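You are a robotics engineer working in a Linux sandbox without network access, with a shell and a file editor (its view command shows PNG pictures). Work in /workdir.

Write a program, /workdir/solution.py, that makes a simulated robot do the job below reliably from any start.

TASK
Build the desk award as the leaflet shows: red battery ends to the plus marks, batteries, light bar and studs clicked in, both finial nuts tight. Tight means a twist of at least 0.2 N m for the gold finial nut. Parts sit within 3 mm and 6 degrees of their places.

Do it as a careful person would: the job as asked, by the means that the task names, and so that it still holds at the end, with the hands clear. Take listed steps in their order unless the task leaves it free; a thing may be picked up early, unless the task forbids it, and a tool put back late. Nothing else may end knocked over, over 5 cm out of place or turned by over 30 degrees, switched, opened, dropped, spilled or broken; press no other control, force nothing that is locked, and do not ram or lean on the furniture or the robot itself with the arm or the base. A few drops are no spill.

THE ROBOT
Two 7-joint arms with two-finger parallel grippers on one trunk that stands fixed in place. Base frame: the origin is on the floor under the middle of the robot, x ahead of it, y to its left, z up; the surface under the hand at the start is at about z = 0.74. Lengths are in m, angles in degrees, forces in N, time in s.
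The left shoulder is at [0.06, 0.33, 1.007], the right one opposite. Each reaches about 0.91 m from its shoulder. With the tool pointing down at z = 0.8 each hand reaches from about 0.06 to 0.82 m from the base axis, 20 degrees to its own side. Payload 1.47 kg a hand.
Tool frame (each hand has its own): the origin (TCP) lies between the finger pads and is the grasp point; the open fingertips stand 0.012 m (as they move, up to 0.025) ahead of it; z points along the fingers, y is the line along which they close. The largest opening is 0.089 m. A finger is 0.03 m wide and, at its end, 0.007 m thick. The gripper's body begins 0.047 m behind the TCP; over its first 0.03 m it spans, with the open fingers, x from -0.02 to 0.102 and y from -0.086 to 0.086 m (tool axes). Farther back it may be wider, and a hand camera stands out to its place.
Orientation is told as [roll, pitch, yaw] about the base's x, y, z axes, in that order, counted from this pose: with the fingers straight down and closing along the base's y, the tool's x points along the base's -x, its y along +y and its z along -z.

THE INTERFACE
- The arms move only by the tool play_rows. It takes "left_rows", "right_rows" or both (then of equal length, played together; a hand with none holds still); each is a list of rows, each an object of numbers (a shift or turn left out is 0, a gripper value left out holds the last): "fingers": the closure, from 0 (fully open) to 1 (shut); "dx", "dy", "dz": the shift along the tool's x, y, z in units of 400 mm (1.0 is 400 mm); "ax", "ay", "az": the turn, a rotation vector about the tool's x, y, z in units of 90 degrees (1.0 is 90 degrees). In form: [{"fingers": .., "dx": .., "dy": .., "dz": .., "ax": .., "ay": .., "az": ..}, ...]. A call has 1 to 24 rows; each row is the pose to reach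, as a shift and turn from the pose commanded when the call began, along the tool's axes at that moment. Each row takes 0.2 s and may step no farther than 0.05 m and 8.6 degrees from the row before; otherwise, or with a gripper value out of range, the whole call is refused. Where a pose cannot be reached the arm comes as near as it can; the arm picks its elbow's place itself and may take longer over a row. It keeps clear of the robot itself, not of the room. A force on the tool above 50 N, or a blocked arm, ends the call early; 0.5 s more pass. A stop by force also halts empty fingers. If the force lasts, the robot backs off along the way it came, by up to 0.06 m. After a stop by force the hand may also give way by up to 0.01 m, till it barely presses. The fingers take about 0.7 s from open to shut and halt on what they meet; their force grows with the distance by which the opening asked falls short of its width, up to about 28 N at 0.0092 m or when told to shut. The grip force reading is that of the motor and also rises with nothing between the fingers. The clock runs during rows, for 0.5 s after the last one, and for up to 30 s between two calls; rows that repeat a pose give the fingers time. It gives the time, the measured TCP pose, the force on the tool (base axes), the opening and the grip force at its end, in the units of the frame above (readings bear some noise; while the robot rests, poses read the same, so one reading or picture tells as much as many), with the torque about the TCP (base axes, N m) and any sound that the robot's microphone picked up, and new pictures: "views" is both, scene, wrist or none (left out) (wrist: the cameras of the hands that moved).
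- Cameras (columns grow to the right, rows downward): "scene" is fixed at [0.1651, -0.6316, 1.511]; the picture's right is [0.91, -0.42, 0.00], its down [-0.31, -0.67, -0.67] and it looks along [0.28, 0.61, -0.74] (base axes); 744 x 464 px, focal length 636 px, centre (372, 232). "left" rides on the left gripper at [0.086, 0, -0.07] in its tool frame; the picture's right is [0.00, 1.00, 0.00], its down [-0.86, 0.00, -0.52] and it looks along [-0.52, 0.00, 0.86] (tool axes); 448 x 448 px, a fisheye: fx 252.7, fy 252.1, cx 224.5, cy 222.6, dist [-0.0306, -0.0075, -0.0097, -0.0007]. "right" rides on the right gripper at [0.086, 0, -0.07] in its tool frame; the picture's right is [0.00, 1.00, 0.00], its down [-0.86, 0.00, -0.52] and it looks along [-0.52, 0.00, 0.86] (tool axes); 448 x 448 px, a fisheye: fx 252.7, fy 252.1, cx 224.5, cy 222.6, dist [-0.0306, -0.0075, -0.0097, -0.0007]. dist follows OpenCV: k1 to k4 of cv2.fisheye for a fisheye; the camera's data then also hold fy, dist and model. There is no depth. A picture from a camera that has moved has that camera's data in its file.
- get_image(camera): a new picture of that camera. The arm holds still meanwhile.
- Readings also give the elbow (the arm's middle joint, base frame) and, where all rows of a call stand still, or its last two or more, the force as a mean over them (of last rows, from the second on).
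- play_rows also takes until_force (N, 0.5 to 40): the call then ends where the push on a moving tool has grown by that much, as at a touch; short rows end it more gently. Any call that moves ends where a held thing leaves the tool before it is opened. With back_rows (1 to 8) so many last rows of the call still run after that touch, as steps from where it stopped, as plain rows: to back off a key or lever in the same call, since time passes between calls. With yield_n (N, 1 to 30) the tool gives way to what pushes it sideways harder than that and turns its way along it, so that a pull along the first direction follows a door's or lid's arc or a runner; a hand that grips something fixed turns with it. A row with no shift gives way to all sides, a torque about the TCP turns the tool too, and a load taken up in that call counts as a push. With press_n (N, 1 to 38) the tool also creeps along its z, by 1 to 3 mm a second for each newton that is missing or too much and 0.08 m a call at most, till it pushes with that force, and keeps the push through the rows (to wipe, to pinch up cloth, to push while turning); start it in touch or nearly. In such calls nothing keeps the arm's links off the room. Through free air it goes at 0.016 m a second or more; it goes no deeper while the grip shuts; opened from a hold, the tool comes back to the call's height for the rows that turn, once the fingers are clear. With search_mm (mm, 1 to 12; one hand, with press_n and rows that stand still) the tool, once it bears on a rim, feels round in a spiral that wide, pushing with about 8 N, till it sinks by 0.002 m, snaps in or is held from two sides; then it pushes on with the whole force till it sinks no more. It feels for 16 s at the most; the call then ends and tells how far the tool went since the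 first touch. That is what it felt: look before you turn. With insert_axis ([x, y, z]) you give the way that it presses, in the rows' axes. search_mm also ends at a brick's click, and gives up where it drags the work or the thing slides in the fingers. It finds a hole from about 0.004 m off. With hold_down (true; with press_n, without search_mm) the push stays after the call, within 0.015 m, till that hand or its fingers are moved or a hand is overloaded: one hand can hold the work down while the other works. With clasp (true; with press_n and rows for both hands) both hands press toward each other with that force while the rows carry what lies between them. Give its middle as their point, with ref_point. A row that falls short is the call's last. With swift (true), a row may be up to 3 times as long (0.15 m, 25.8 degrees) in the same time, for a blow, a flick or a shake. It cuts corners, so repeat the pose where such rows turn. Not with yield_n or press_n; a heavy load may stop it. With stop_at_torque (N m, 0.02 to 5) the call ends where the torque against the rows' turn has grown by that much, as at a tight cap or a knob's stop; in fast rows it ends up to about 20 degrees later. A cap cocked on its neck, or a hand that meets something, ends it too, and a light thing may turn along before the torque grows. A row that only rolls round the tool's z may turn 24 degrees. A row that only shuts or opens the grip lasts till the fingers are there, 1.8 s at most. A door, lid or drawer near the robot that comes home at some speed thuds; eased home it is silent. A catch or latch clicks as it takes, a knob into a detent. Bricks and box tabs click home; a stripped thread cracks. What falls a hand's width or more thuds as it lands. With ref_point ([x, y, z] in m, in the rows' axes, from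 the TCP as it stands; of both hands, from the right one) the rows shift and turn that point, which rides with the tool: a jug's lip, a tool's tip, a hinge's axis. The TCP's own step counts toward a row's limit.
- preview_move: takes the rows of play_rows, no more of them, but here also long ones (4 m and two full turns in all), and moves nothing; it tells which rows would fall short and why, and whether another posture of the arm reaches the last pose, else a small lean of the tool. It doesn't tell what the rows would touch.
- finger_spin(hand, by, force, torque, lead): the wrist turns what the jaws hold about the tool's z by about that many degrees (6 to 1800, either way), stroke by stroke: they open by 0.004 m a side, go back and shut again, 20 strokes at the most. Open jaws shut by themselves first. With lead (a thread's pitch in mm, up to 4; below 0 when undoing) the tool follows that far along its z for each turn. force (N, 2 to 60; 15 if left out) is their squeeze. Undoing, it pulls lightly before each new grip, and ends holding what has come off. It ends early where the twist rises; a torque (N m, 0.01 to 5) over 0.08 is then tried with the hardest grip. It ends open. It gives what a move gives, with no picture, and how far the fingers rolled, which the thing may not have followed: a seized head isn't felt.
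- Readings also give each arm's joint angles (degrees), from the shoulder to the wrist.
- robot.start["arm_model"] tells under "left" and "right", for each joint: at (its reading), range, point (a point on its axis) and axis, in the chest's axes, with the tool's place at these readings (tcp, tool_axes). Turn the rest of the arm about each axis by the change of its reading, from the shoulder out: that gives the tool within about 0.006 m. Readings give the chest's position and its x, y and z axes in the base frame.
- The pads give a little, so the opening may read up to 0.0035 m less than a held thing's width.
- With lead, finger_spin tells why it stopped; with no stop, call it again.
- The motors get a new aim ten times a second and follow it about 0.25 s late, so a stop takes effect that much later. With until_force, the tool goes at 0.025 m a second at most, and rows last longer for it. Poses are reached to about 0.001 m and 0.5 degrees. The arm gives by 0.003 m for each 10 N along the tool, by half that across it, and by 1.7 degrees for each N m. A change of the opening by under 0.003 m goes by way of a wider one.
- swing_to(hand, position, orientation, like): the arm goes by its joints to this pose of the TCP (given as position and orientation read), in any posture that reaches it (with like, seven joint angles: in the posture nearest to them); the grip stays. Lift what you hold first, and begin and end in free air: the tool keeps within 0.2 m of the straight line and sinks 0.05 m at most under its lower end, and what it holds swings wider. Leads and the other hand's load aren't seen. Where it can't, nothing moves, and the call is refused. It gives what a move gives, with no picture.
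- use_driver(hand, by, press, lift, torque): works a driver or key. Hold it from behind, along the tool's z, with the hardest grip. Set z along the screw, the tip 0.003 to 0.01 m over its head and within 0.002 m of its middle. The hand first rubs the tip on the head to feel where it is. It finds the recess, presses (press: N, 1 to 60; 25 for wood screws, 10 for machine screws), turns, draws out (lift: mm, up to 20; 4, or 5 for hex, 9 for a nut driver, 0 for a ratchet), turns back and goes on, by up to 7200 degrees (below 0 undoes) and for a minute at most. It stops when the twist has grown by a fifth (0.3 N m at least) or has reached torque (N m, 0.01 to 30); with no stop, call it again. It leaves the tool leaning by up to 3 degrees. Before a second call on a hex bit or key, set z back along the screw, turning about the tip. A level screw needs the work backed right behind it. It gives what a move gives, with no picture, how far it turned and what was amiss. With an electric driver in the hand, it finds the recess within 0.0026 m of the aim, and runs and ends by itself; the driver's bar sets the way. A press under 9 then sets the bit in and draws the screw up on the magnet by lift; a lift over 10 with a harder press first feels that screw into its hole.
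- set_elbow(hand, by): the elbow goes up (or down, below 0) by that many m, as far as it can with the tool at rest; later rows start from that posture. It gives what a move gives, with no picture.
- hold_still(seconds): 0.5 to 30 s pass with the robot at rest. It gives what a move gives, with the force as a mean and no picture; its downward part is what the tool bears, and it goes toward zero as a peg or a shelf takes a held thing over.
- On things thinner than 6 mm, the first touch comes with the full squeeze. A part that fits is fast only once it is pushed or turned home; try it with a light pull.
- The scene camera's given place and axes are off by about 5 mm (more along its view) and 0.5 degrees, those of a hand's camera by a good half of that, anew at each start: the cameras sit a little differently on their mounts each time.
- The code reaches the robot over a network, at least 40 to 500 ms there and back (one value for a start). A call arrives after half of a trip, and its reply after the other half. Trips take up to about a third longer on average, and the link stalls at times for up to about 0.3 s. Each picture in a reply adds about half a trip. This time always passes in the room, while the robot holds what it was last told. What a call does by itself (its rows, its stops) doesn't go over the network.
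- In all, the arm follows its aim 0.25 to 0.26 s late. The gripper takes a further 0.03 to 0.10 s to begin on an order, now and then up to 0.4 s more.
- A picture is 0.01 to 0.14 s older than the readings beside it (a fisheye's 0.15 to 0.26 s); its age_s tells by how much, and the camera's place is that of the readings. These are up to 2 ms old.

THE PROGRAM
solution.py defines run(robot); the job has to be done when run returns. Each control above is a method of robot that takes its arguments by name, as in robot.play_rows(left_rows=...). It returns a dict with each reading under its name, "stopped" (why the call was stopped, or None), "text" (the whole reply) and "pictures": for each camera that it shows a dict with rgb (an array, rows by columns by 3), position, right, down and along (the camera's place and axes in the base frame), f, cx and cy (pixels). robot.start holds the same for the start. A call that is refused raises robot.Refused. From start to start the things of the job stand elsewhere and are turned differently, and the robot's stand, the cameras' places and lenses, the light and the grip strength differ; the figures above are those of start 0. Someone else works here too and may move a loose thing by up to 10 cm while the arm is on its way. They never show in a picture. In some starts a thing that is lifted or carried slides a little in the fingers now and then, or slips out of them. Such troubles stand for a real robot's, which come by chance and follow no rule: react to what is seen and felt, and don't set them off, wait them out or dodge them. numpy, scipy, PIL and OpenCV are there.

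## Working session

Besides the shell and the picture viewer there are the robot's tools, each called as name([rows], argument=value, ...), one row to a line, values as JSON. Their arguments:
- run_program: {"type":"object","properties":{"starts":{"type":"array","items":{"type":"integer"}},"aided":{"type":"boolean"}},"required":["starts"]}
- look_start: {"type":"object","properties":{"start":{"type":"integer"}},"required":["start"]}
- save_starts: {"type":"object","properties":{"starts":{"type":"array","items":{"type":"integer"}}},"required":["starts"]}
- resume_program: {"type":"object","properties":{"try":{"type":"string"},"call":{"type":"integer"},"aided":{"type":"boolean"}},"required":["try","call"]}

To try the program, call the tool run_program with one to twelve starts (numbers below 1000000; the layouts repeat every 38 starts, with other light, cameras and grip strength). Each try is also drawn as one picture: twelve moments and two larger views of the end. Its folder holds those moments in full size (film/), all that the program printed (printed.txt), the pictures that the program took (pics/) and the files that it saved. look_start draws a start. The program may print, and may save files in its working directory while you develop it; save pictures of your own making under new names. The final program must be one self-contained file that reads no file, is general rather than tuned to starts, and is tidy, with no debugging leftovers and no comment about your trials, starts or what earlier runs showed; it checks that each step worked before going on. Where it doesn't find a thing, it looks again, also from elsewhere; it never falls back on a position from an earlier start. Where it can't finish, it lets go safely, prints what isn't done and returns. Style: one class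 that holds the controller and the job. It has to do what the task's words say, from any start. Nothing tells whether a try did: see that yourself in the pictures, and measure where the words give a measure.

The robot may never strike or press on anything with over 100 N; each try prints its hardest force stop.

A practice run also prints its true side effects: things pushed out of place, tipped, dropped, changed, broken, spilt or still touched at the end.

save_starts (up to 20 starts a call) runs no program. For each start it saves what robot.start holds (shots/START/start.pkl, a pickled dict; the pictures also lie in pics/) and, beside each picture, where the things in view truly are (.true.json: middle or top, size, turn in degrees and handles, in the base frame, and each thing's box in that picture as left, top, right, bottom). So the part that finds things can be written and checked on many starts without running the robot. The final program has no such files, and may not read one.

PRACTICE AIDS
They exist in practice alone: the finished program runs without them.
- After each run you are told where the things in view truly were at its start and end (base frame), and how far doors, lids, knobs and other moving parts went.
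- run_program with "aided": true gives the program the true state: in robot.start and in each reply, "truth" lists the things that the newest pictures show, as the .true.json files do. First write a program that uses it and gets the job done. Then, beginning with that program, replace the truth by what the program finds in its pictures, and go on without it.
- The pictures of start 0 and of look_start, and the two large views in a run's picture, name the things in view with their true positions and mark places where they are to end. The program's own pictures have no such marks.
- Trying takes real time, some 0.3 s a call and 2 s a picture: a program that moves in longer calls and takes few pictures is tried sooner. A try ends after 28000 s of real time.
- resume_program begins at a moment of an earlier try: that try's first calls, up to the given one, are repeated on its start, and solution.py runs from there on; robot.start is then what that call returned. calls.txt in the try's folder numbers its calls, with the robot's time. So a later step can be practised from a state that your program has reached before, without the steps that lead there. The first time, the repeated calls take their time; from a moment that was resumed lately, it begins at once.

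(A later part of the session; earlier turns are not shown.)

View /workdir/tmp/b.png

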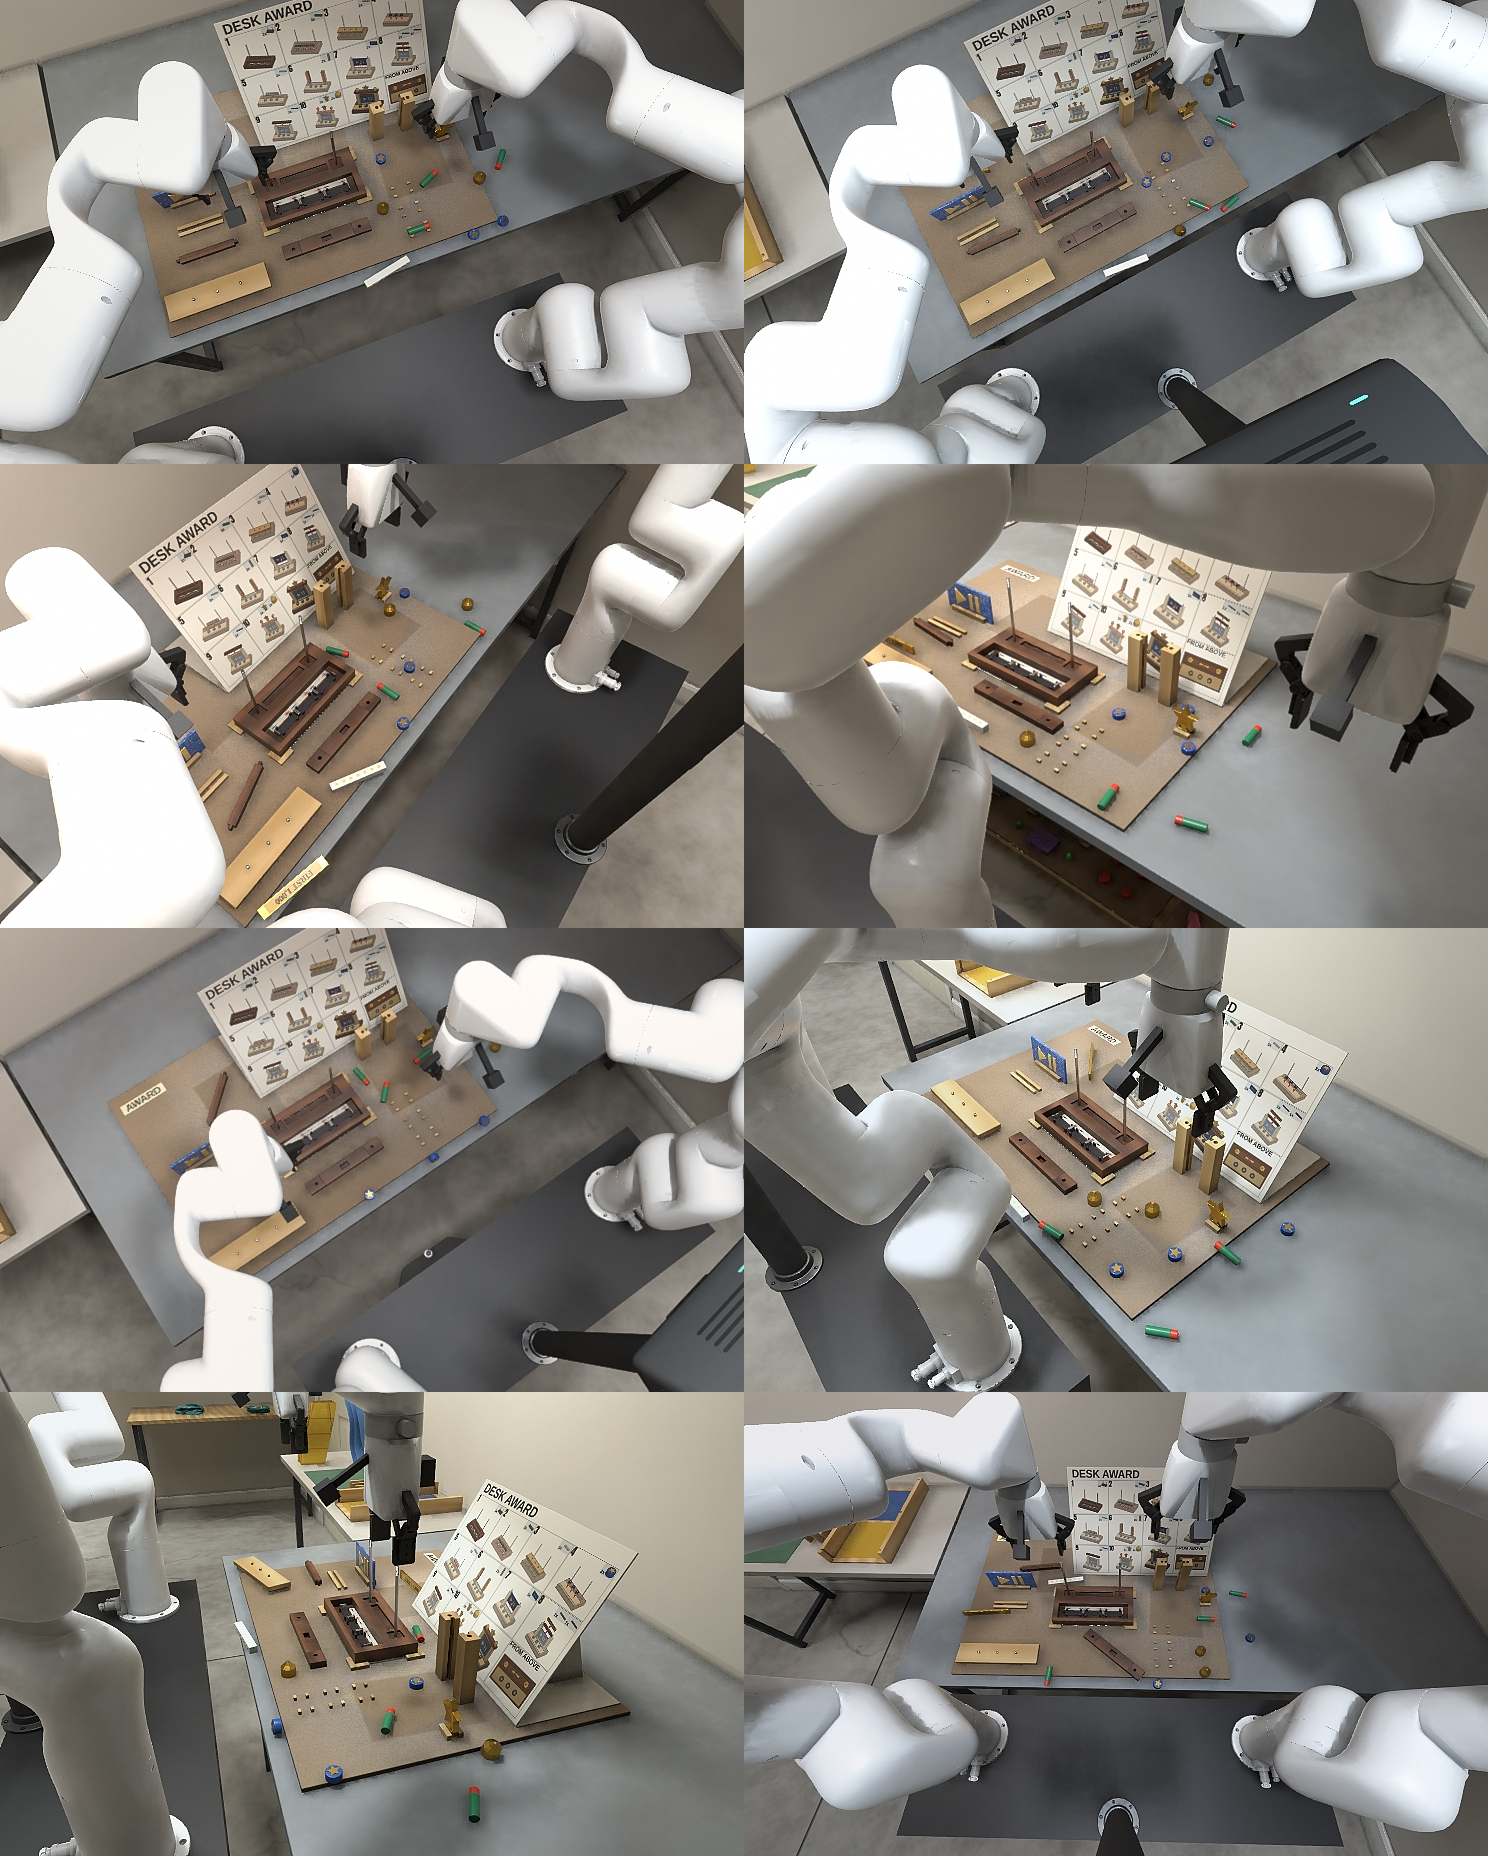

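```bash
cd /workdir; mkdir -p dev; cat > dev/cam.py <<'E'
import json, numpy as np, cv2
class Cam:
    def __init__(s,d,rgb=None):
        s.p=np.array(d['position'],float)
        R=np.array([d['right'],d['down'],d['along']],float)
        u,_,vt=np.linalg.svd(R); s.R=u@vt
        s.f=d['f']; s.fy=d.get('fy',d['f']); s.cx=d['cx']; s.cy=d['cy']
        s.k=np.array(d['dist']) if 'dist' in d else None
        s.rgb=rgb if rgb is not None else d.get('rgb')
    @staticmethod
    def load(path):
        return Cam(json.load(open(path[:-4]+'.json')),cv2.imread(path)[...,::-1].copy())
    def proj(s,P):
        q=(np.asarray(P,float)-s.p)@s.R.T
        if s.k is None:
            return np.stack([s.cx+s.f*q[...,0]/q[...,2],s.cy+s.fy*q[...,1]/q[...,2]],-1)
        r=np.hypot(q[...,0],q[...,1])+1e-12
        t=np.arctan2(r,q[...,2]); t2=t*t
        d=t*(1+t2*(s.k[0]+t2*(s.k[1]+t2*(s.k[2]+t2*s.k[3]))))
        return np.stack([s.cx+s.f*d*q[...,0]/r,s.cy+s.fy*d*q[...,1]/r],-1)
    def ray(s,uv):
        uv=np.asarray(uv,float)
        x=(uv[...,0]-s.cx)/s.f; y=(uv[...,1]-s.cy)/s.fy
        if s.k is None:
            v=np.stack([x,y,np.ones_like(x)],-1)
        else:
            d=np.hypot(x,y)+1e-12; t=d.copy()
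            for _ in range(8):
                t2=t*t; t=d/(1+t2*(s.k[0]+t2*(s.k[1]+t2*(s.k[2]+t2*s.k[3]))))
            v=np.stack([np.sin(t)*x/d,np.sin(t)*y/d,np.cos(t)],-1)
        v=v@s.R
        return v/np.linalg.norm(v,axis=-1,keepdims=True)
    def hit(s,uv,z):
        v=s.ray(uv); return s.p+v*((z-s.p[2])/v[...,2])[...,None]
    def plane(s,o,ex,ey,w,h,res):
        u,v=np.meshgrid(np.arange(w)*res,np.arange(h)*res)
        P=np.array(o)+u[...,None]*np.array(ex)+v[...,None]*np.array(ey)
        m=s.proj(P).astype(np.float32)
        return cv2.remap(s.rgb,m[...,0],m[...,1],cv2.INTER_CUBIC)
def tri(cams,uvs):
    A=np.zeros((3,3));b=np.zeros(3)
    for c,uv in zip(cams,uvs):
        v=c.ray(uv);M=np.eye(3)-np.outer(v,v);A+=M;b+=M@c.p
    return np.linalg.solve(A,b)
def save(p,rgb): cv2.imwrite(p,np.ascontiguousarray(rgb[...,::-1]))
E
cd dev; python3 -c "
from cam import *
c=Cam.load('../shots/0/pics/000_scene.png')
a=c.hit([395,133],.749);b=c.hit([523,296],.749);print(a,b)
v=c.ray([661,130]);print(c.p+v*(b[1]-c.p[1])/v[1])
for uv in [(316,398),(634,265),(414,34)]: print(c.hit(uv,.749))
for uv in [(293,135),(343,214),(409,195),(356,121)]: print(c.hit(uv,.78))
v=c.ray([384.5,118]);print(c.hit([384,188],.775))
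"
```

```text
[0.5997319  0.20721736 0.749     ] [ 0.60448244 -0.2137982   0.749     ]
[ 0.7541698  -0.2137982   1.01021762]
[ 0.26532827 -0.23929669  0.749     ]
[ 0.79377562 -0.23578226  0.749     ]
[0.79364683 0.50485683 0.749     ]
[0.41255429 0.24501441 0.78      ]
[0.41722912 0.02544803 0.78      ]
[0.53239446 0.0198945  0.78      ]
[0.53204114 0.23451878 0.78      ]
[0.50459129 0.05667198 0.775     ]
```

```bash
cd /workdir; cat > dev/mo.py <<'E'
import time, math, pickle, numpy as np
from scipy.spatial.transform import Rotation as Rot
R0=np.diag([-1.,1,-1])
CAMP=np.array([0.086,0,-0.07])
def rpy(r=0,p=0,y=0): return Rot.from_euler('xyz',[r,p,y],degrees=True).as_matrix()@R0
class M:
    def __init__(s,robot):
        s.robot=robot; s.last=robot.start; s.n=0
    def pose(s,h):
        return np.array(s.last[h+'_position']),rpy(*s.last[h+'_orientation'])
    def call(s,name,**k):
        s.n+=1
        r=getattr(s.robot,name)(**k)
        if 'left_position' in r: s.last=r
        return r
    def move(s,h,p,R=None,f=None,step=0.045,**k):
        for _ in range(6):
            p0,Ra=s.pose(h)
            if R is None: R=Ra
            d=Ra.T@(np.array(p)-p0); w=Rot.from_matrix(Ra.T@R).as_rotvec(degrees=True)
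            n=max(1,math.ceil(np.linalg.norm(d)/step),math.ceil(np.linalg.norm(w)/8.2))
            rows=[]
            for i in range(1,min(n,24)+1):
                a=d*i/n/.4;b=w*i/n/90
                row=dict(dx=a[0],dy=a[1],dz=a[2],ax=b[0],ay=b[1],az=b[2])
                row={k_:float(v) for k_,v in row.items()}
                if f is not None: row['fingers']=f
                rows.append(row)
            r=s.call('play_rows',**{h+'_rows':rows},**k)
            if r['stopped']: print('STOP',r['stopped'])
            if n<=24 or r['stopped']: break
        p1,R1=s.pose(h)
        print(s.n,h,'t',r['t'],'err',np.round((p1-p)*1000,1),np.round(Rot.from_matrix(R1@R.T).as_rotvec(degrees=True),2),'F',r[h+'_wrist_force'],'w',r[h+'_grip_width'],r[h+'_finger_force'],'J',r[h+'_joint angles'])
        return r
    def view(s,h,target,dist,pitch=0,yaw=0,roll=0):
        R=rpy(roll,pitch,yaw)
        al=R@np.array([-.5176,0,.8556])
        p=np.array(target)-al*dist-R@CAMP
        s.move(h,p,R)
        s.call('hold_still',seconds=0.5)
        return s.call('get_image',camera=h)
E
cat dev/mo.py > solution.py; cat >> solution.py <<'E'
def run(robot):
    m=M(robot)
    t0=time.time()
    def L(y,s): return [0.602+0.5*s,y,0.749+0.866*s]
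    r=m.move('left',[0.35,0.5,1.05])
    print(r['text']); print(list(r.keys()))
    for y,s,d,p in [(-0.15,.225,.16,-29),(-0.05,.225,.16,-29),(0.05,.225,.16,-29),(0.15,.225,.16,-29),(0.15,.14,.17,-20),(0.05,.14,.17,-20),(-0.05,.14,.17,-20),(-0.15,.14,.17,-20),(-0.15,.05,.21,0),(-0.05,.05,.21,0),(0.05,.05,.23,0),(0.15,.05,.23,0)]:
        r=m.view('right',L(y,s),d,p)
        print('real',time.time()-t0)
    print(r['text']); print(list(r.keys()))
    m.move('right',[0.45,0.13,0.96])
    m.view('right',[0.47,0.13,0.78],0.2,31)
    m.view('right',[0.45,0.13,0.78],0.16,0)
    m.view('right',[0.35,0.13,0.76],0.16,31)
    m.move('right',[0.45,0.13,1.0],rpy())
    m.view('right',[0.55,-0.095,0.87],0.16,0)
    m.view('right',[0.5,-0.2,0.78],0.15,0)
    m.view('right',[0.3,-0.24,0.75],0.15,0)
    m.view('right',[0.42,-0.05,0.75],0.15,0)
    m.move('right',[0.35,-0.3,1.0],rpy())
    m.view('left',[0.55,0.38,0.79],0.19,0)
    m.view('left',[0.48,0.38,0.76],0.18,0)
    m.view('left',[0.40,0.365,0.76],0.15,0)
    m.view('left',[0.293,0.40,0.76],0.18,0)
    m.view('left',[0.28,0.16,0.76],0.15,0)
    print('real',time.time()-t0)
E
```

```text
(no output)
```

run_program(starts=[0], aided=true)

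```text
start 0: the program ran to its end; ended at 100 s after 76 calls; force stops 0; side effects: none; picture: runs/004_start0/film.png
truly, at the start (base frame, m): maple battery cover middle [0.293, 0.403, 0.76], turned 89.0 degrees; grooved maple pillar middle [0.555, -0.06, 0.809], turned -90.0 degrees; grooved maple pillar middle [0.555, -0.13, 0.809], turned 90.0 degrees; blue play panel middle [0.549, 0.38, 0.784], turned -90.0 degrees; walnut middle rail middle [0.399, 0.365, 0.755], turned -134.0 degrees; gold name panel middle [0.48, 0.38, 0.759], turned -90.0 degrees; walnut top beam middle [0.353, 0.13, 0.756], turned -90.0 degrees; gold star crest middle [0.5, -0.2, 0.78], turned -90.0 degrees; green battery cell middle [0.255, -0.166, 0.747], turned -84.0 degrees; green battery cell middle [0.423, -0.056, 0.756], turned 24.0 degrees; green battery cell middle [0.426, -0.287, 0.747], turned 161.0 degrees; blue star stud middle [0.301, -0.226, 0.754], turned -127.0 degrees; blue star stud middle [0.534, -0.019, 0.754], turned -111.0 degrees; blue star stud middle [0.522, -0.297, 0.745], turned 18.0 degrees; gold finial nut middle [0.321, -0.289, 0.754], turned -167.0 degrees; gold finial nut middle [0.48, -0.048, 0.763], turned -118.0 degrees
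truly, at the end (base frame, m): maple battery cover middle [0.293, 0.403, 0.76], turned 89.0 degrees; grooved maple pillar middle [0.555, -0.06, 0.809], turned -90.0 degrees; grooved maple pillar middle [0.555, -0.13, 0.809], turned 90.0 degrees; blue play panel middle [0.549, 0.38, 0.784], turned -90.0 degrees; walnut middle rail middle [0.399, 0.365, 0.755], turned -134.0 degrees; gold name panel middle [0.48, 0.38, 0.759], turned -90.0 degrees; walnut top beam middle [0.353, 0.13, 0.756], turned -90.0 degrees; gold star crest middle [0.5, -0.2, 0.78], turned -90.0 degrees; green battery cell middle [0.255, -0.166, 0.747], turned -84.0 degrees; green battery cell middle [0.423, -0.056, 0.756], turned 24.0 degrees; green battery cell middle [0.426, -0.287, 0.747], turned 161.0 degrees; blue star stud middle [0.301, -0.226, 0.754], turned -127.0 degrees; blue star stud middle [0.534, -0.019, 0.754], turned -111.0 degrees; blue star stud middle [0.522, -0.297, 0.745], turned 18.0 degrees; gold finial nut middle [0.321, -0.289, 0.754], turned -167.0 degrees; gold finial nut middle [0.48, -0.048, 0.763], turned -118.0 degrees
.2 0.  0. ] F [0.2, -0.4, 0.2] w 0.0889 0.0 J [22.5, 31.2, 6.3, 85.3, -3.5, 63.5, -150.5]
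real 36.63857984542847
32 right t 41.0 err [-1.4 -2.7  1.9] [ 0.2 -0.  -0.1] F [0.5, 0.2, 0.0] w 0.0889 0.0 J [30.0, 39.6, 8.3, 68.7, -5.4, 72.0, -141.9]
real 39.77600288391113
35 right t 44.5 err [  1.3 -21.1  -0.9] [-0.3 -0.2  0.1] F [-1.2, -0.1, 0.3] w 0.0889 0.0 J [39.3, 66.4, 7.2, 21.9, -6.9, 92.0, -138.1]
real 43.33235001564026
taken
['stopped', 'text', 'taken', 'truth', 'pictures']
38 right t 49.1 err [-0.1  1.  -1.4] [-0.1  0.1 -0. ] F [0.2, 0.8, 1.0] w 0.0889 0.1 J [42.1, 27.2, 10.3, 82.2, -5.3, 71.2, -127.1]
39 right t 51.0 err [-11.8  -1.9  15.3] [ 0.1  -6.2   0.25] F [-1.0, 0.0, 1.0] w 0.0889 0.0 J [36.6, 66.9, 14.3, 25.9, 4.0, 105.9, -135.3]
42 right t 55.4 err [ 0.2 -1.7 -1.3] [ 0.1  0.3 -0. ] F [-0.7, 0.2, -0.7] w 0.0889 0.0 J [41.5, 33.2, 9.6, 91.9, -6.1, 55.5, -126.9]
45 right t 59.0 err [-0.7  0.8  2.1] [ 0.09 -0.3   0.05] F [-0.3, 0.3, -0.5] w 0.0889 0.0 J [33.5, 46.4, 18.1, 77.5, 9.7, 78.7, -135.1]
48 right t 62.7 err [ 1.1 -0.3 -1.2] [-0.2  0.2 -0.1] F [-0.9, 0.5, -1.2] w 0.0889 0.0 J [40.5, 26.9, 12.5, 76.3, -5.7, 77.7, -127.0]
49 right t 65.5 err [-0.1  1.5 -0.6] [ 0.3 -0.  -0.1] F [0.7, 0.3, 0.8] w 0.0889 0.2 J [19.6, 16.1, 6.7, 101.8, -1.8, 62.1, -153.1]
52 right t 69.2 err [-1.9  1.3  1.4] [-0.1  0.1 -0.1] F [0.2, 0.3, -0.4] w 0.0889 0.1 J [12.6, 9.8, 3.8, 127.7, -1.0, 42.7, -162.7]
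55 right t 73.1 err [ 2.  -3.8 -0.8] [-0.1 -0.3 -0.1] F [-0.1, 0.3, 1.0] w 0.0889 0.0 J [18.0, -22.8, 1.3, 169.5, 0.6, 33.1, -161.3]
58 right t 77.9 err [-0.8 -0.4 -0.6] [ 0.1  0.2 -0. ] F [-0.5, 0.9, 0.0] w 0.0889 0.1 J [26.0, 13.4, 11.2, 129.6, -3.9, 37.4, -140.0]
61 right t 82.4 err [ 1.6 -1.   1.5] [0.  0.  0.1] F [-0.4, -0.3, -0.4] w 0.0889 0.0 J [14.8, -37.1, -7.3, 143.6, -4.6, 73.3, -169.8]
62 left t 84.6 err [ 0.9  0.7 -0.9] [0.  0.2 0. ] F [-0.2, -0.2, 0.3] w 0.0887 0.0 J [-19.9, 8.5, 14.3, 121.8, -2.7, 50.2, 176.0]
65 left t 87.7 err [ 0.6  0.5 -2.5] [ 0.  -0.1  0.1] F [-0.4, -0.5, 0.1] w 0.0887 0.1 J [-20.5, 1.3, 13.5, 138.3, -0.5, 40.3, 173.5]
68 left t 90.9 err [-0.8  0.2  1.7] [ 0.  -0.1  0. ] F [-0.4, 0.0, -0.4] w 0.0887 0.2 J [-19.2, -7.6, 13.8, 152.7, 3.2, 34.5, 171.9]
71 left t 94.2 err [-0.7 -0.8  1.3] [-0.1 -0.3 -0. ] F [-0.2, 0.0, 0.4] w 0.0887 0.0 J [-19.4, -39.6, 2.7, 172.1, 2.6, 47.3, 160.9]
74 left t 98.1 err [0.4 1.7 1.8] [0.3 0.  0. ] F [-0.7, -1.0, 0.3] w 0.0887 0.1 J [-26.5, -48.2, 69.6, 160.4, 55.9, 57.2, 175.6]
real 93.8860080242157
```

```bash
cd /workdir; ls runs/004_start0 runs/004_start0/pics | head -80 | tr '\n' ' '; head -c 3000 runs/004_start0/printed.txt; head -5 runs/004_start0/calls.txt | cut -c1-300
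```

```text
runs/004_start0: calls.txt film film.png pics printed.txt solution.py  runs/004_start0/pics: 000_left.json 000_left.png 000_right.json 000_right.png 000_scene.json 000_scene.png 005_right.json 005_right.png 008_right.json 008_right.png 012_right.json 012_right.png 015_right.json 015_right.png 019_right.json 019_right.png 023_right.json 023_right.png 026_right.json 026_right.png 030_right.json 030_right.png 034_right.json 034_right.png 037_right.json 037_right.png 041_right.json 041_right.png 045_right.json 045_right.png 050_right.json 050_right.png 054_right.json 054_right.png 057_right.json 057_right.png 062_right.json 062_right.png 066_right.json 066_right.png 070_right.json 070_right.png 073_right.json 073_right.png 079_left.json 079_left.png 082_left.json 082_left.png 086_left.json 086_left.png 089_left.json 089_left.png 093_left.json 093_left.png 1 left t 1.6 err [-1.7 -0.8  0.2] [-0.1 -0.1 -0. ] F [0.3, 0.0, 0.6] w 0.0887 0.2 J [-29.2, -28.4, -1.0, 130.0, -0.3, 78.4, 150.0]
t: 1.6
left_position: [0.3483, 0.4992, 1.0502]
left_orientation: [-0.1, -0.1, 0.0]
left_wrist_force: [0.3, 0.0, 0.6]
left_wrist_torque: [-0.01, 0.02, 0.0]
left_grip_width: 0.0887
left_finger_force: 0.2
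left_joint angles: [-29.2, -28.4, -1.0, 130.0, -0.3, 78.4, 150.0]
left_elbow: [-0.0191, 0.2869, 1.2888]
right_position: [0.3907, -0.0284, 1.0563]
right_orientation: [0.0, 0.0, 0.0]
right_wrist_force: [0.2, -0.7, -0.3]
right_wrist_torque: [0.02, 0.04, 0.02]
right_grip_width: 0.0889
right_finger_force: 0.1
right_joint angles: [36.9, -6.2, 5.2, 109.1, 0.6, 77.1, -138.1]
right_elbow: [0.0723, -0.3139, 1.3039]
left joints allow a turn about the tool's z of: [360.0, -30.0]
chest position: [0.0003, -0.0, 1.007]
chest axes: [[1.0, 0.0, -0.0001], [0.0, 1.0, 0.0], [0.0001, 0.0, 1.0]]
['stopped', 'text', 't', 'left_position', 'left_orientation', 'left_wrist_force', 'left_wrist_torque', 'left_grip_width', 'left_finger_force', 'left_joint angles', 'left_elbow', 'right_position', 'right_orientation', 'right_wrist_force', 'right_wrist_torque', 'right_grip_width', 'right_finger_force', 'right_joint angles', 'right_elbow', "left joints allow a turn about the tool's z of", 'chest position', 'chest axes', 'truth', 'pictures']
2 right t 4.0 err [ 2.1 -1.   0.9] [-0.35  0.1   0.11] F [0.0, 0.8, 1.4] w 0.0889 0.0 J [22.5, 16.0, -5.1, 101.0, -12.4, 36.1, -154.1]
real 5.624408006668091
5 right t 8.2 err [0.4 0.5 0.8] [ 0.17 -0.2  -0.  ] F [-1.0, -0.3, 0.4] w 0.0889 0.0 J [29.8, 23.3, -3.3, 90.1, -17.3, 41.5, -142.4]
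real 9.027639865875244
8 right t 11.4 err [-1.8 -1.8  0.2] [ 0.17 -0.1  -0.1 ] F [0.9, -0.4, 0.9] w 0.0889 0.0 J [38.2, 34.6, -4.2, 72.4, -18.1, 50.2, -135.8]
real 12.33889126777649
11 right t 14.9 err [-0.7 -7.5 -0.3] [0.  0.5 0. ] F [0.9, 0.7, -0.7] w 0.0889 0.1 J [43.3, 63.6, -4.7, 22.1, -15.1, 73.2, -136.3]
real 15.9232017993927
14 right t 18.9 err [-0.4  0.9  0.1] [-0.  -0.  -0.1] F [0.5, -1.1, -0.1] w 0.0889 0.2 J [42.4, 54.8, 2.1, 44.4, -16.8, 67.0, -131.7]
real 19.60753083229065
17 right t 23.0 err [-0.9  2.4 -1.5] [-0.  -0.1 -0.1] F [-0.8, -0.4, 0.3] w 0.0889 0.0 J [34.2, 35.0, 3.0, 78.4, -17.4, 51.6, -134.4]
real 23.468157291412354
20 right t 26.4 err [ 0.4 -1.5 -0.3] [-0.09 -0.   -0.03] F [0.3, -0.8, -0.7] w 0.0889 0.1 J [24.9, 23.6, 3.5, 96.2, -15.6, 43.5, -142.4]
real 26.443907976150513
23 right t 29.9 err [-0.7  2.2  1.5] [-0.09  0.1  -0.03] F [0.1, 0.4, -0.1] w 0.0889 0.0 J [15.9, 16.1, 3.3, 107.3, -11.9, 38.4, -152.9]
real 29.580804586410522
26 right t 34.0 err [ 1.6 -2.   1.2] [-0.2  0.1  0.1] F [0.2, -0.1, 0.3] w 0.0889 0.2 J [15.4, 23.3, 3.2, 97.0, -1.6, 60.0, -161.0]
real 33.088913917541504
29 right t 37.5 err [ 0.4  3.  -0.9] [0.2 0.  0. ] F [0.2, -0.4, 0.2] w 0.0889 0.0 J [22.5, 31.2, 6.3, 85.3, -3.5, 63.5, -150.5]
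real 36.63857984542847
32 right t 41.0 err [-1.4 -2.7  1.9] [ 0.2 -0.  -0.1] F [0.5, 0.2, 0.0] w1 1.6 s play_rows
2 4.0 s play_rows
3 5.4 s hold_still
4 5.7 s get_image
5 8.2 s play_rows
```

```bash
cd /workdir/dev; python3 -c "
from cam import *
import glob
fs=sorted(glob.glob('../runs/004_start0/pics/*_right.png'))[1:13]
cams=[Cam.load(f) for f in fs]
res=0.00026
up=np.array([.5,0,.866])
o=np.array([0.602,0.212,0.749])+up*0.27
W,H=int(.43/res),int(.275/res)
u,v=np.meshgrid(np.arange(W)*res,np.arange(H)*res)
P=o+u[...,None]*np.array([0,-1,0])-v[...,None]*up
best=np.full((H,W),1e9);out=np.zeros((H,W,3),np.uint8)
cen=[(-0.155,.225),(-0.05,.225),(0.05,.225),(0.155,.225),(0.155,.14),(0.05,.14),(-0.05,.14),(-0.155,.14),(-0.155,.05),(-0.05,.05),(0.05,.05),(0.155,.05)]
for c,(y,s) in zip(cams,cen):
    im=c.plane(o,[0,-1,0],-up,W,H,res)
    d=np.linalg.norm(P-(np.array([0.602,y,.749])+up*s),axis=-1)
    m=d<best; out[m]=im[m]; best[m]=d[m]
save('../tmp/a.png',out)
"
```

```text
(no output)
```

View /workdir/tmp/a.png

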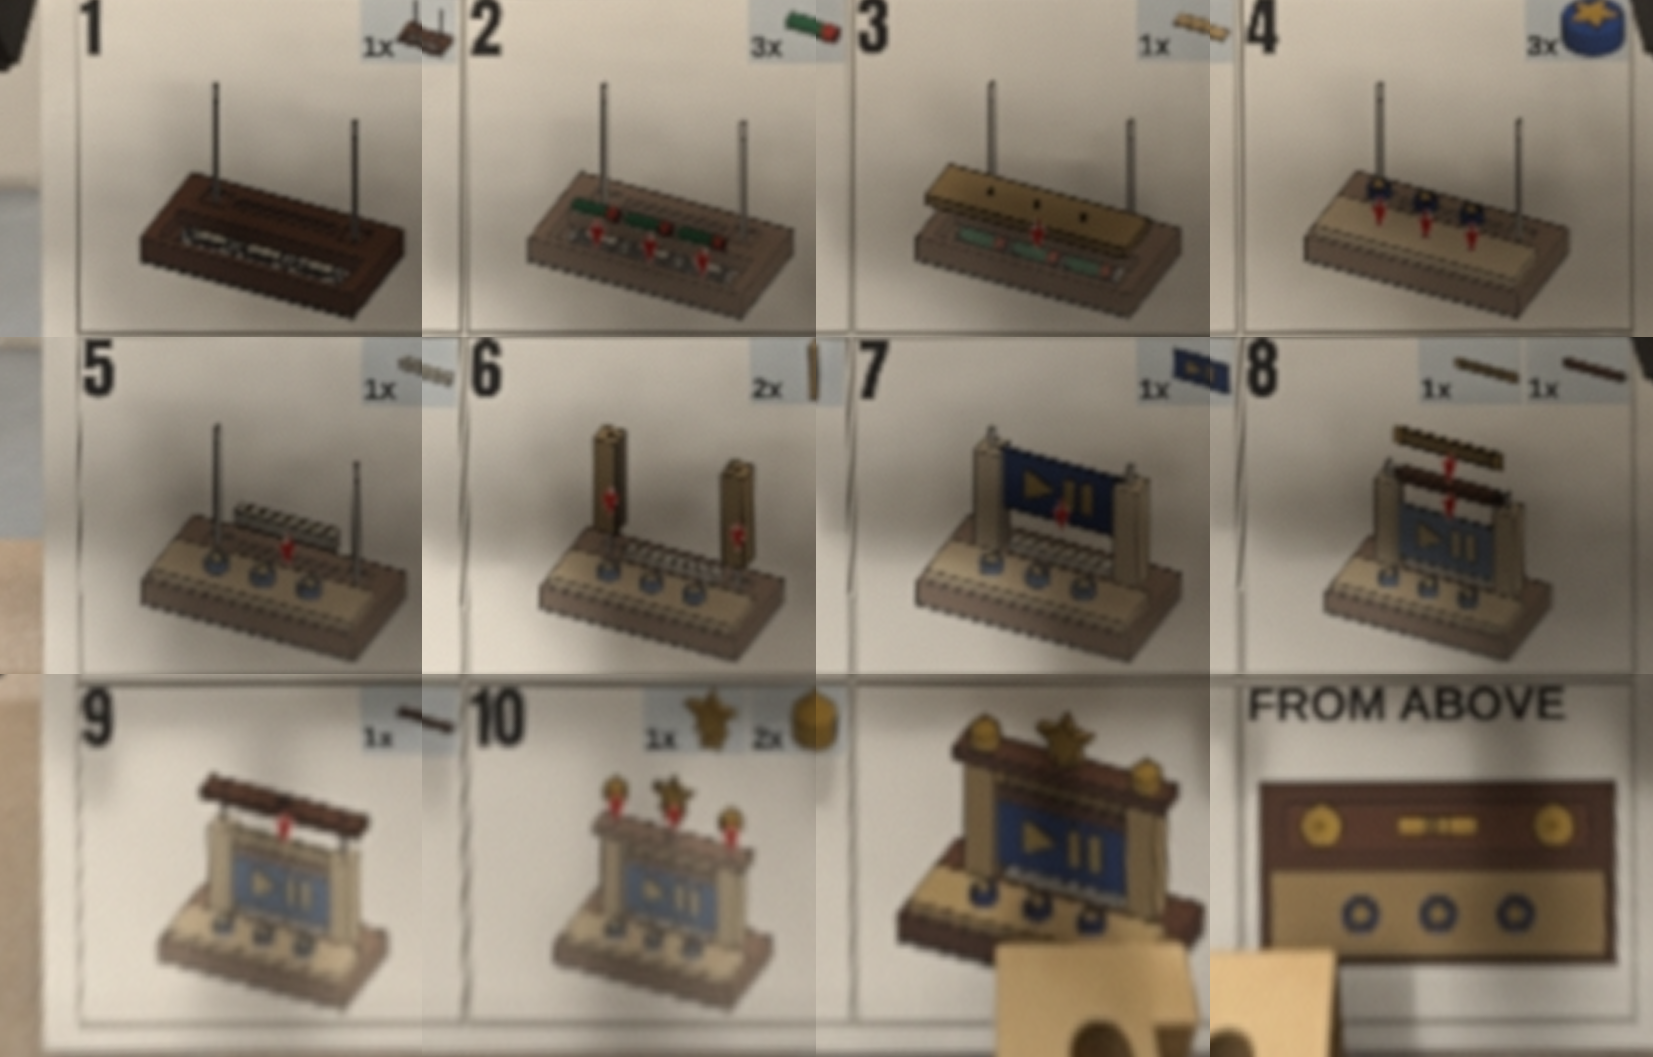

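```bash
cd /workdir/dev; python3 -c "
from cam import *
import glob
fs=sorted(glob.glob('../runs/004_start0/pics/*_right.png'))[13:]+sorted(glob.glob('../runs/004_start0/pics/*_left.png'))[1:]
print(fs)
ims=[cv2.imread(f)[::-1,::-1] for f in fs]
def z(im,s=2,c=(60,388,20,428)): return cv2.resize(im[c[0]:c[1],c[2]:c[3]],None,fx=s,fy=s,interpolation=cv2.INTER_CUBIC)
cv2.imwrite('../tmp/a.png',np.vstack([np.hstack([z(ims[0]),z(ims[1])]),np.hstack([z(ims[2]),z(ims[3])])]))
c=(120,330,90,360)
c2=(120,330,20,425)
cv2.imwrite('../tmp/b.png',np.vstack([np.hstack([z(ims[i],2,c) for i in (4,5,6)]),np.hstack([z(ims[i],2,c) for i in (7,8,9)]),np.hstack([z(ims[i],2,c2) for i in (10,11)])]))
"
```

```text
['../runs/004_start0/pics/050_right.png', '../runs/004_start0/pics/054_right.png', '../runs/004_start0/pics/057_right.png', '../runs/004_start0/pics/062_right.png', '../runs/004_start0/pics/066_right.png', '../runs/004_start0/pics/070_right.png', '../runs/004_start0/pics/073_right.png', '../runs/004_start0/pics/079_left.png', '../runs/004_start0/pics/082_left.png', '../runs/004_start0/pics/086_left.png', '../runs/004_start0/pics/089_left.png', '../runs/004_start0/pics/093_left.png']
```

View /workdir/tmp/a.png

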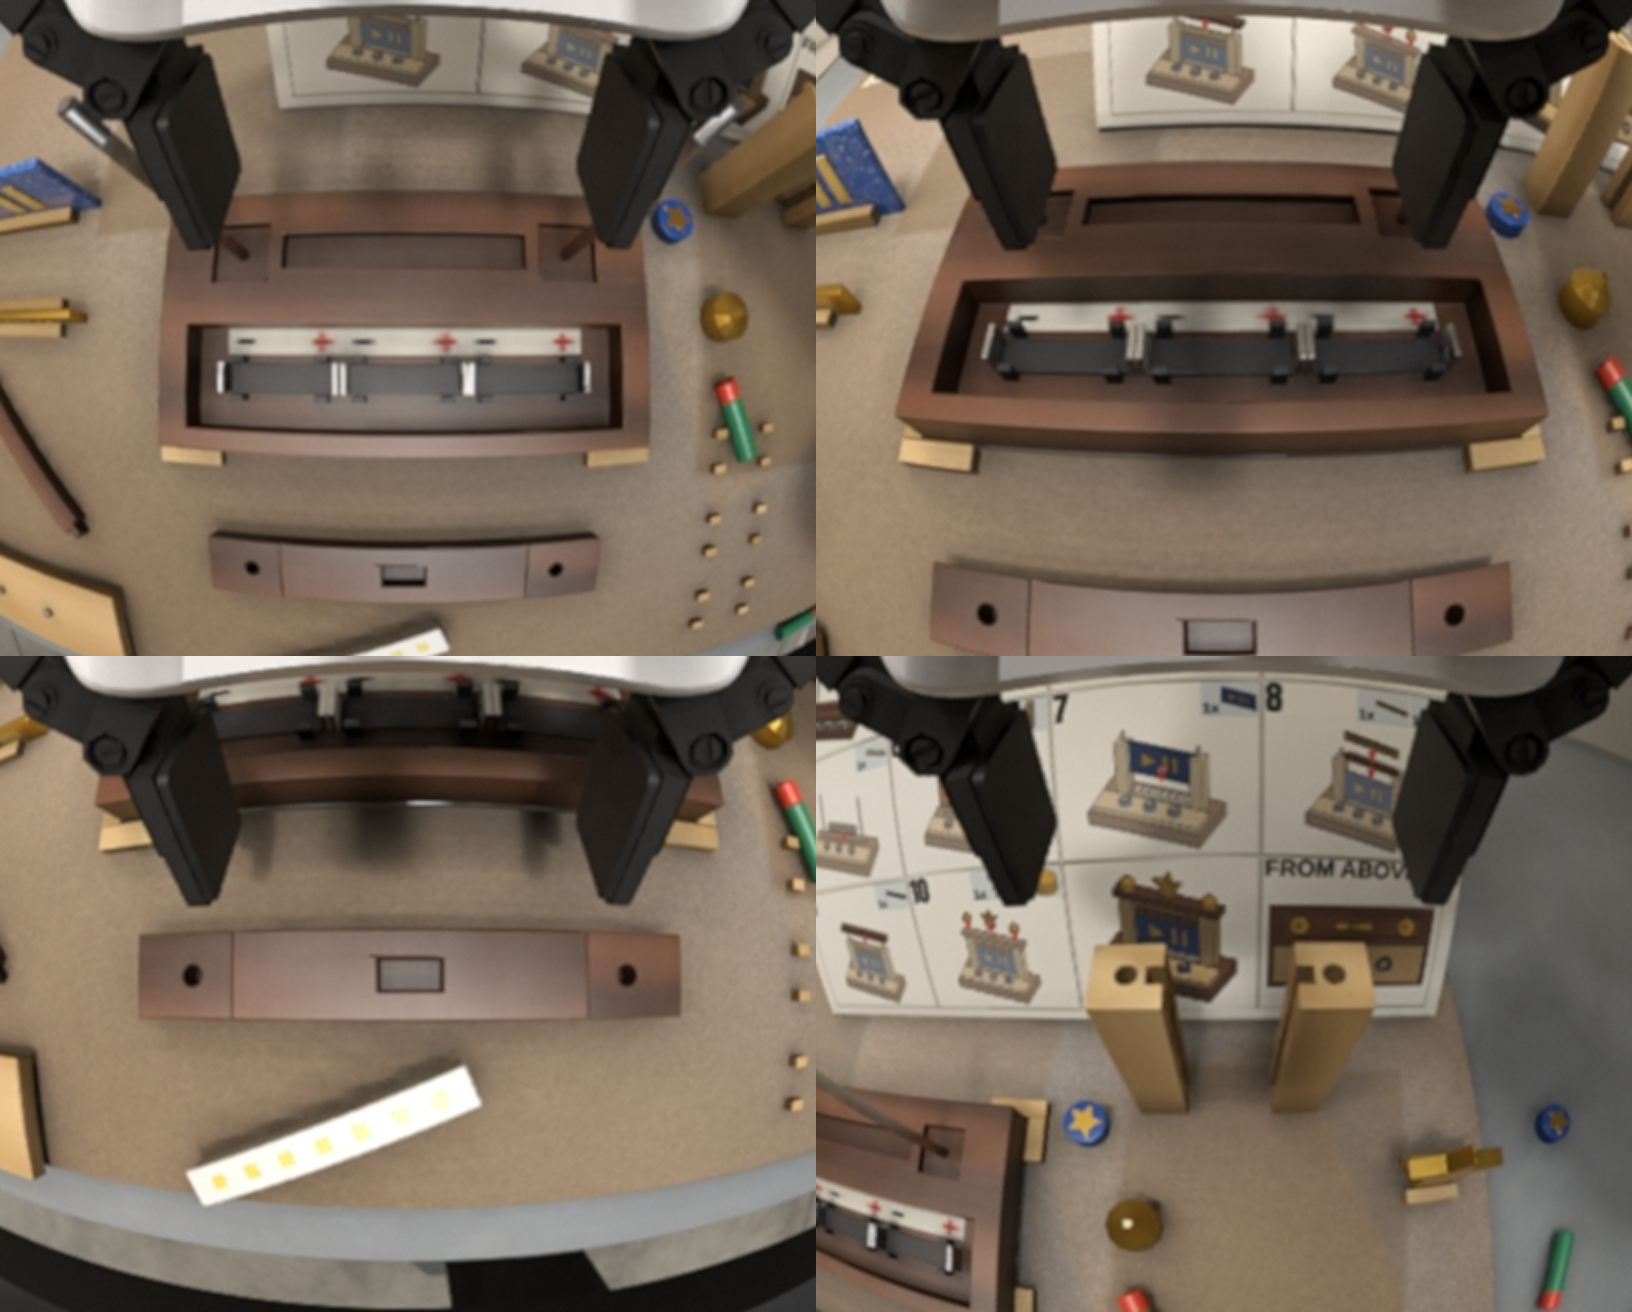

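View /workdir/tmp/b.png

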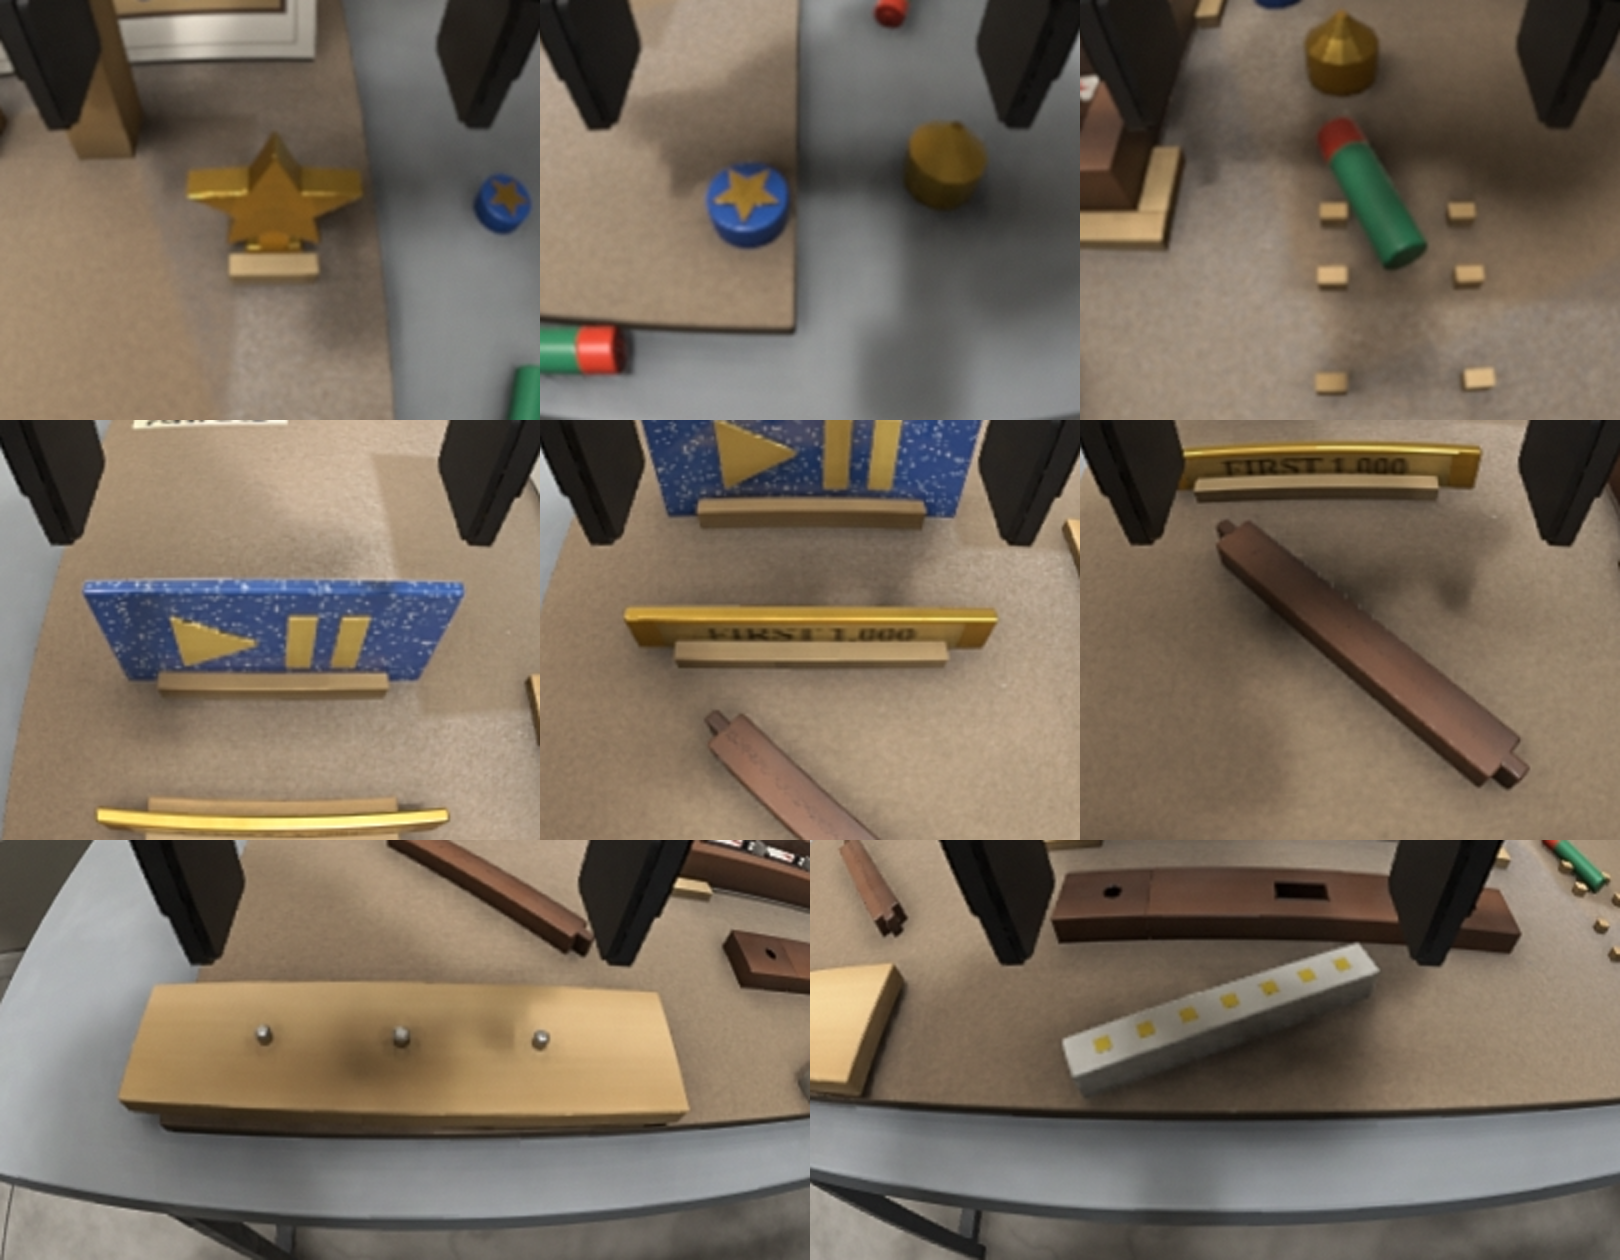

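```bash
cd /workdir; cat > dev/mo.py <<'E'
import time, math, pickle, numpy as np
from scipy.spatial.transform import Rotation as Rot
R0=np.diag([-1.,1,-1])
CAMP=np.array([0.086,0,-0.07])
SH={'left':np.array([.06,.33,1.007]),'right':np.array([.06,-.33,1.007])}
def rpy(r=0,p=0,y=0): return Rot.from_euler('xyz',[r,p,y],degrees=True).as_matrix()@R0
def rv(v): return Rot.from_rotvec(v,degrees=True).as_matrix()
def split(R):
    z=-R[:,2]; ax=np.cross([0,0,1],z); n=np.linalg.norm(ax)
    t=ax/n*math.degrees(math.atan2(n,z[2])) if n>1e-9 else np.zeros(3)
    Y=rv(-t)@R@R0
    return t,math.degrees(math.atan2(Y[1,0],Y[0,0]))
def join(t,y): return rv(t)@rv([0,0,y])@R0
def az(h,p): return math.degrees(math.atan2(p[1]-SH[h][1],p[0]-SH[h][0]))
class M:
    def __init__(s,robot):
        s.robot=robot; s.last=robot.start; s.n=0; s.t0=time.time()
        s.cmd={h:s.pose(h) for h in SH}
        s.log=[]
    def pose(s,h):
        return np.array(s.last[h+'_position']),rpy(*s.last[h+'_orientation'])
    def call(s,name,**k):
        s.n+=1; t=time.time()
        r=getattr(s.robot,name)(**k)
        s.dt=time.time()-t
        if 'left_position' in r: s.last=r
        extra={k_:v for k_,v in r.items() if not k_.startswith(('left_','right_','chest','left j','right j')) and k_ not in ('text','t','truth','pictures','stopped')}
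        if extra or r['stopped']: print('   >>',s.n,name,r['stopped'],extra)
        return r
    def rel(s,h):
        j=s.last[h+'_joint angles'][6]
        return j+180 if h=='left' else 180-j
    def show(s,h,tag=''):
        p1,R1=s.pose(h); p,R=s.cmd[h]; r=s.last
        print(s.n,tag,h[0],'t',r['t'],'dt %.1f'%s.dt,'p',p1,'err',np.round((p1-p)*1000,1),np.round(Rot.from_matrix(R1@R.T).as_rotvec(degrees=True),2),'F',r[h+'_wrist_force'],'T',r[h+'_wrist_torque'],'w',r[h+'_grip_width'],r[h+'_finger_force'],'J',r[h+'_joint angles'])
    def rows(s,h,poses,f=None,**k):
        p0,Ra=s.cmd[h]; rows=[]
        for p,R in poses:
            a=Ra.T@(p-p0)/.4; b=Rot.from_matrix(Ra.T@R).as_rotvec(degrees=True)/90
            row={k_:float(v) for k_,v in zip(['dx','dy','dz','ax','ay','az'],[*a,*b])}
            if f is not None: row['fingers']=f
            rows.append(row)
        r=s.call('play_rows',**{h+'_rows':rows},**k)
        s.cmd[h]=poses[-1]
        if r['stopped'] or 'press_n' in k: s.cmd[h]=s.pose(h)
        return r
    def move(s,h,p,R=None,f=None,step=0.045,hold=0,**k):
        p0,Ra=s.cmd[h]; p=np.array(p,float)
        if R is None: R=Ra
        t0,y0=split(Ra); t1,y1=split(R)
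        want=s.rel(h)+(y1-y0)-(az(h,p)-az(h,p0))
        y1+=want%360-want
        if abs(y1-y0)>300 and abs((y1-y0+180)%360-180)<3 and np.linalg.norm(p-p0)<.15: y1=y0+(y1-y0+180)%360-180
        n=max(1,math.ceil(np.linalg.norm(p-p0)/step),math.ceil((abs(y1-y0)+np.linalg.norm(t1-t0))/8.2))
        poses=[(p0+(p-p0)*u,join(t0+(t1-t0)*u,y0+(y1-y0)*u)) for u in np.arange(1,n+1)/n]
        poses+=[poses[-1]]*hold
        for i in range(0,len(poses),21):
            r=s.rows(h,poses[i:i+21],f,**k)
            if r['stopped']: break
        s.show(h)
        return r
    def view(s,h,target,dist,pitch=0,yaw=0,roll=0):
        R=rpy(roll,pitch,yaw)
        al=R@np.array([-.5176,0,.8556])
        p=np.array(target)-al*dist-R@CAMP
        return s.move(h,p,R,hold=4,views='wrist')
E
cat dev/mo.py > solution.py; cat >> solution.py <<'E'
def run(robot):
    m=M(robot)
    th=robot.start['truth']
    print(type(th), th if isinstance(th,dict) else th[:2])
    pil=max([t for t in th if 'pillar' in t['name']],key=lambda t:t['centre'][1])['centre']
    B=np.array([pil[0]-0.082,pil[1]+0.19,0.78])
    m.move('left',[0.3,0.55,1.05])
    for d in ([0,0,0],[.05,.05,0],[0,0,-.03],[0.002,0,0],[0,0.001,0],[0,0,0.0005]):
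        m.move('right',m.cmd['right'][0]+d)
        for i in range(2):
            m.call('hold_still',seconds=0.5); m.show('right','hold')
    m.call('hold_still',seconds=10); m.show('right','hold')
    for yaw,pitch,d in [(0,0,.27),(-45,0,.27),(-90,0,.27),(-135,0,.27),(-180,0,.27),(-180,20,.27),(-90,20,.26),(0,20,.24)]:
        m.view('right',B,d,pitch,yaw)
    m.move('right',[0.3,-0.5,1.05],rpy(0,0,-90))
    for yaw,pitch,d in [(0,0,.27),(45,0,.27),(90,0,.27),(135,0,.27),(180,0,.27),(180,20,.27),(90,20,.26),(0,20,.24)]:
        m.view('left',B,d,pitch,yaw)
    # look at the right gripper
    m.move('left',[0.38,0.25,1.1],rpy(0,0,-90+360))
    m.move('left',[0.38,0.13,1.05],rpy(0,-50,-90))
    m.move('right',[0.38,-0.08,1.0],rpy(0,0,0),hold=4)
    m.call('get_image',camera='left'); m.show('left','pic'); m.show('right','pic')
    for yaw,f in ((-90,0.),(-90,.8),(-180,.8),(-270,.8)):
        m.move('right',[0.38,-0.08,1.0],rpy(0,0,yaw),f=f,hold=5)
        m.call('get_image',camera='left'); m.show('right','pic')
    print('real',time.time()-m.t0)
E
```

```text
(no output)
```

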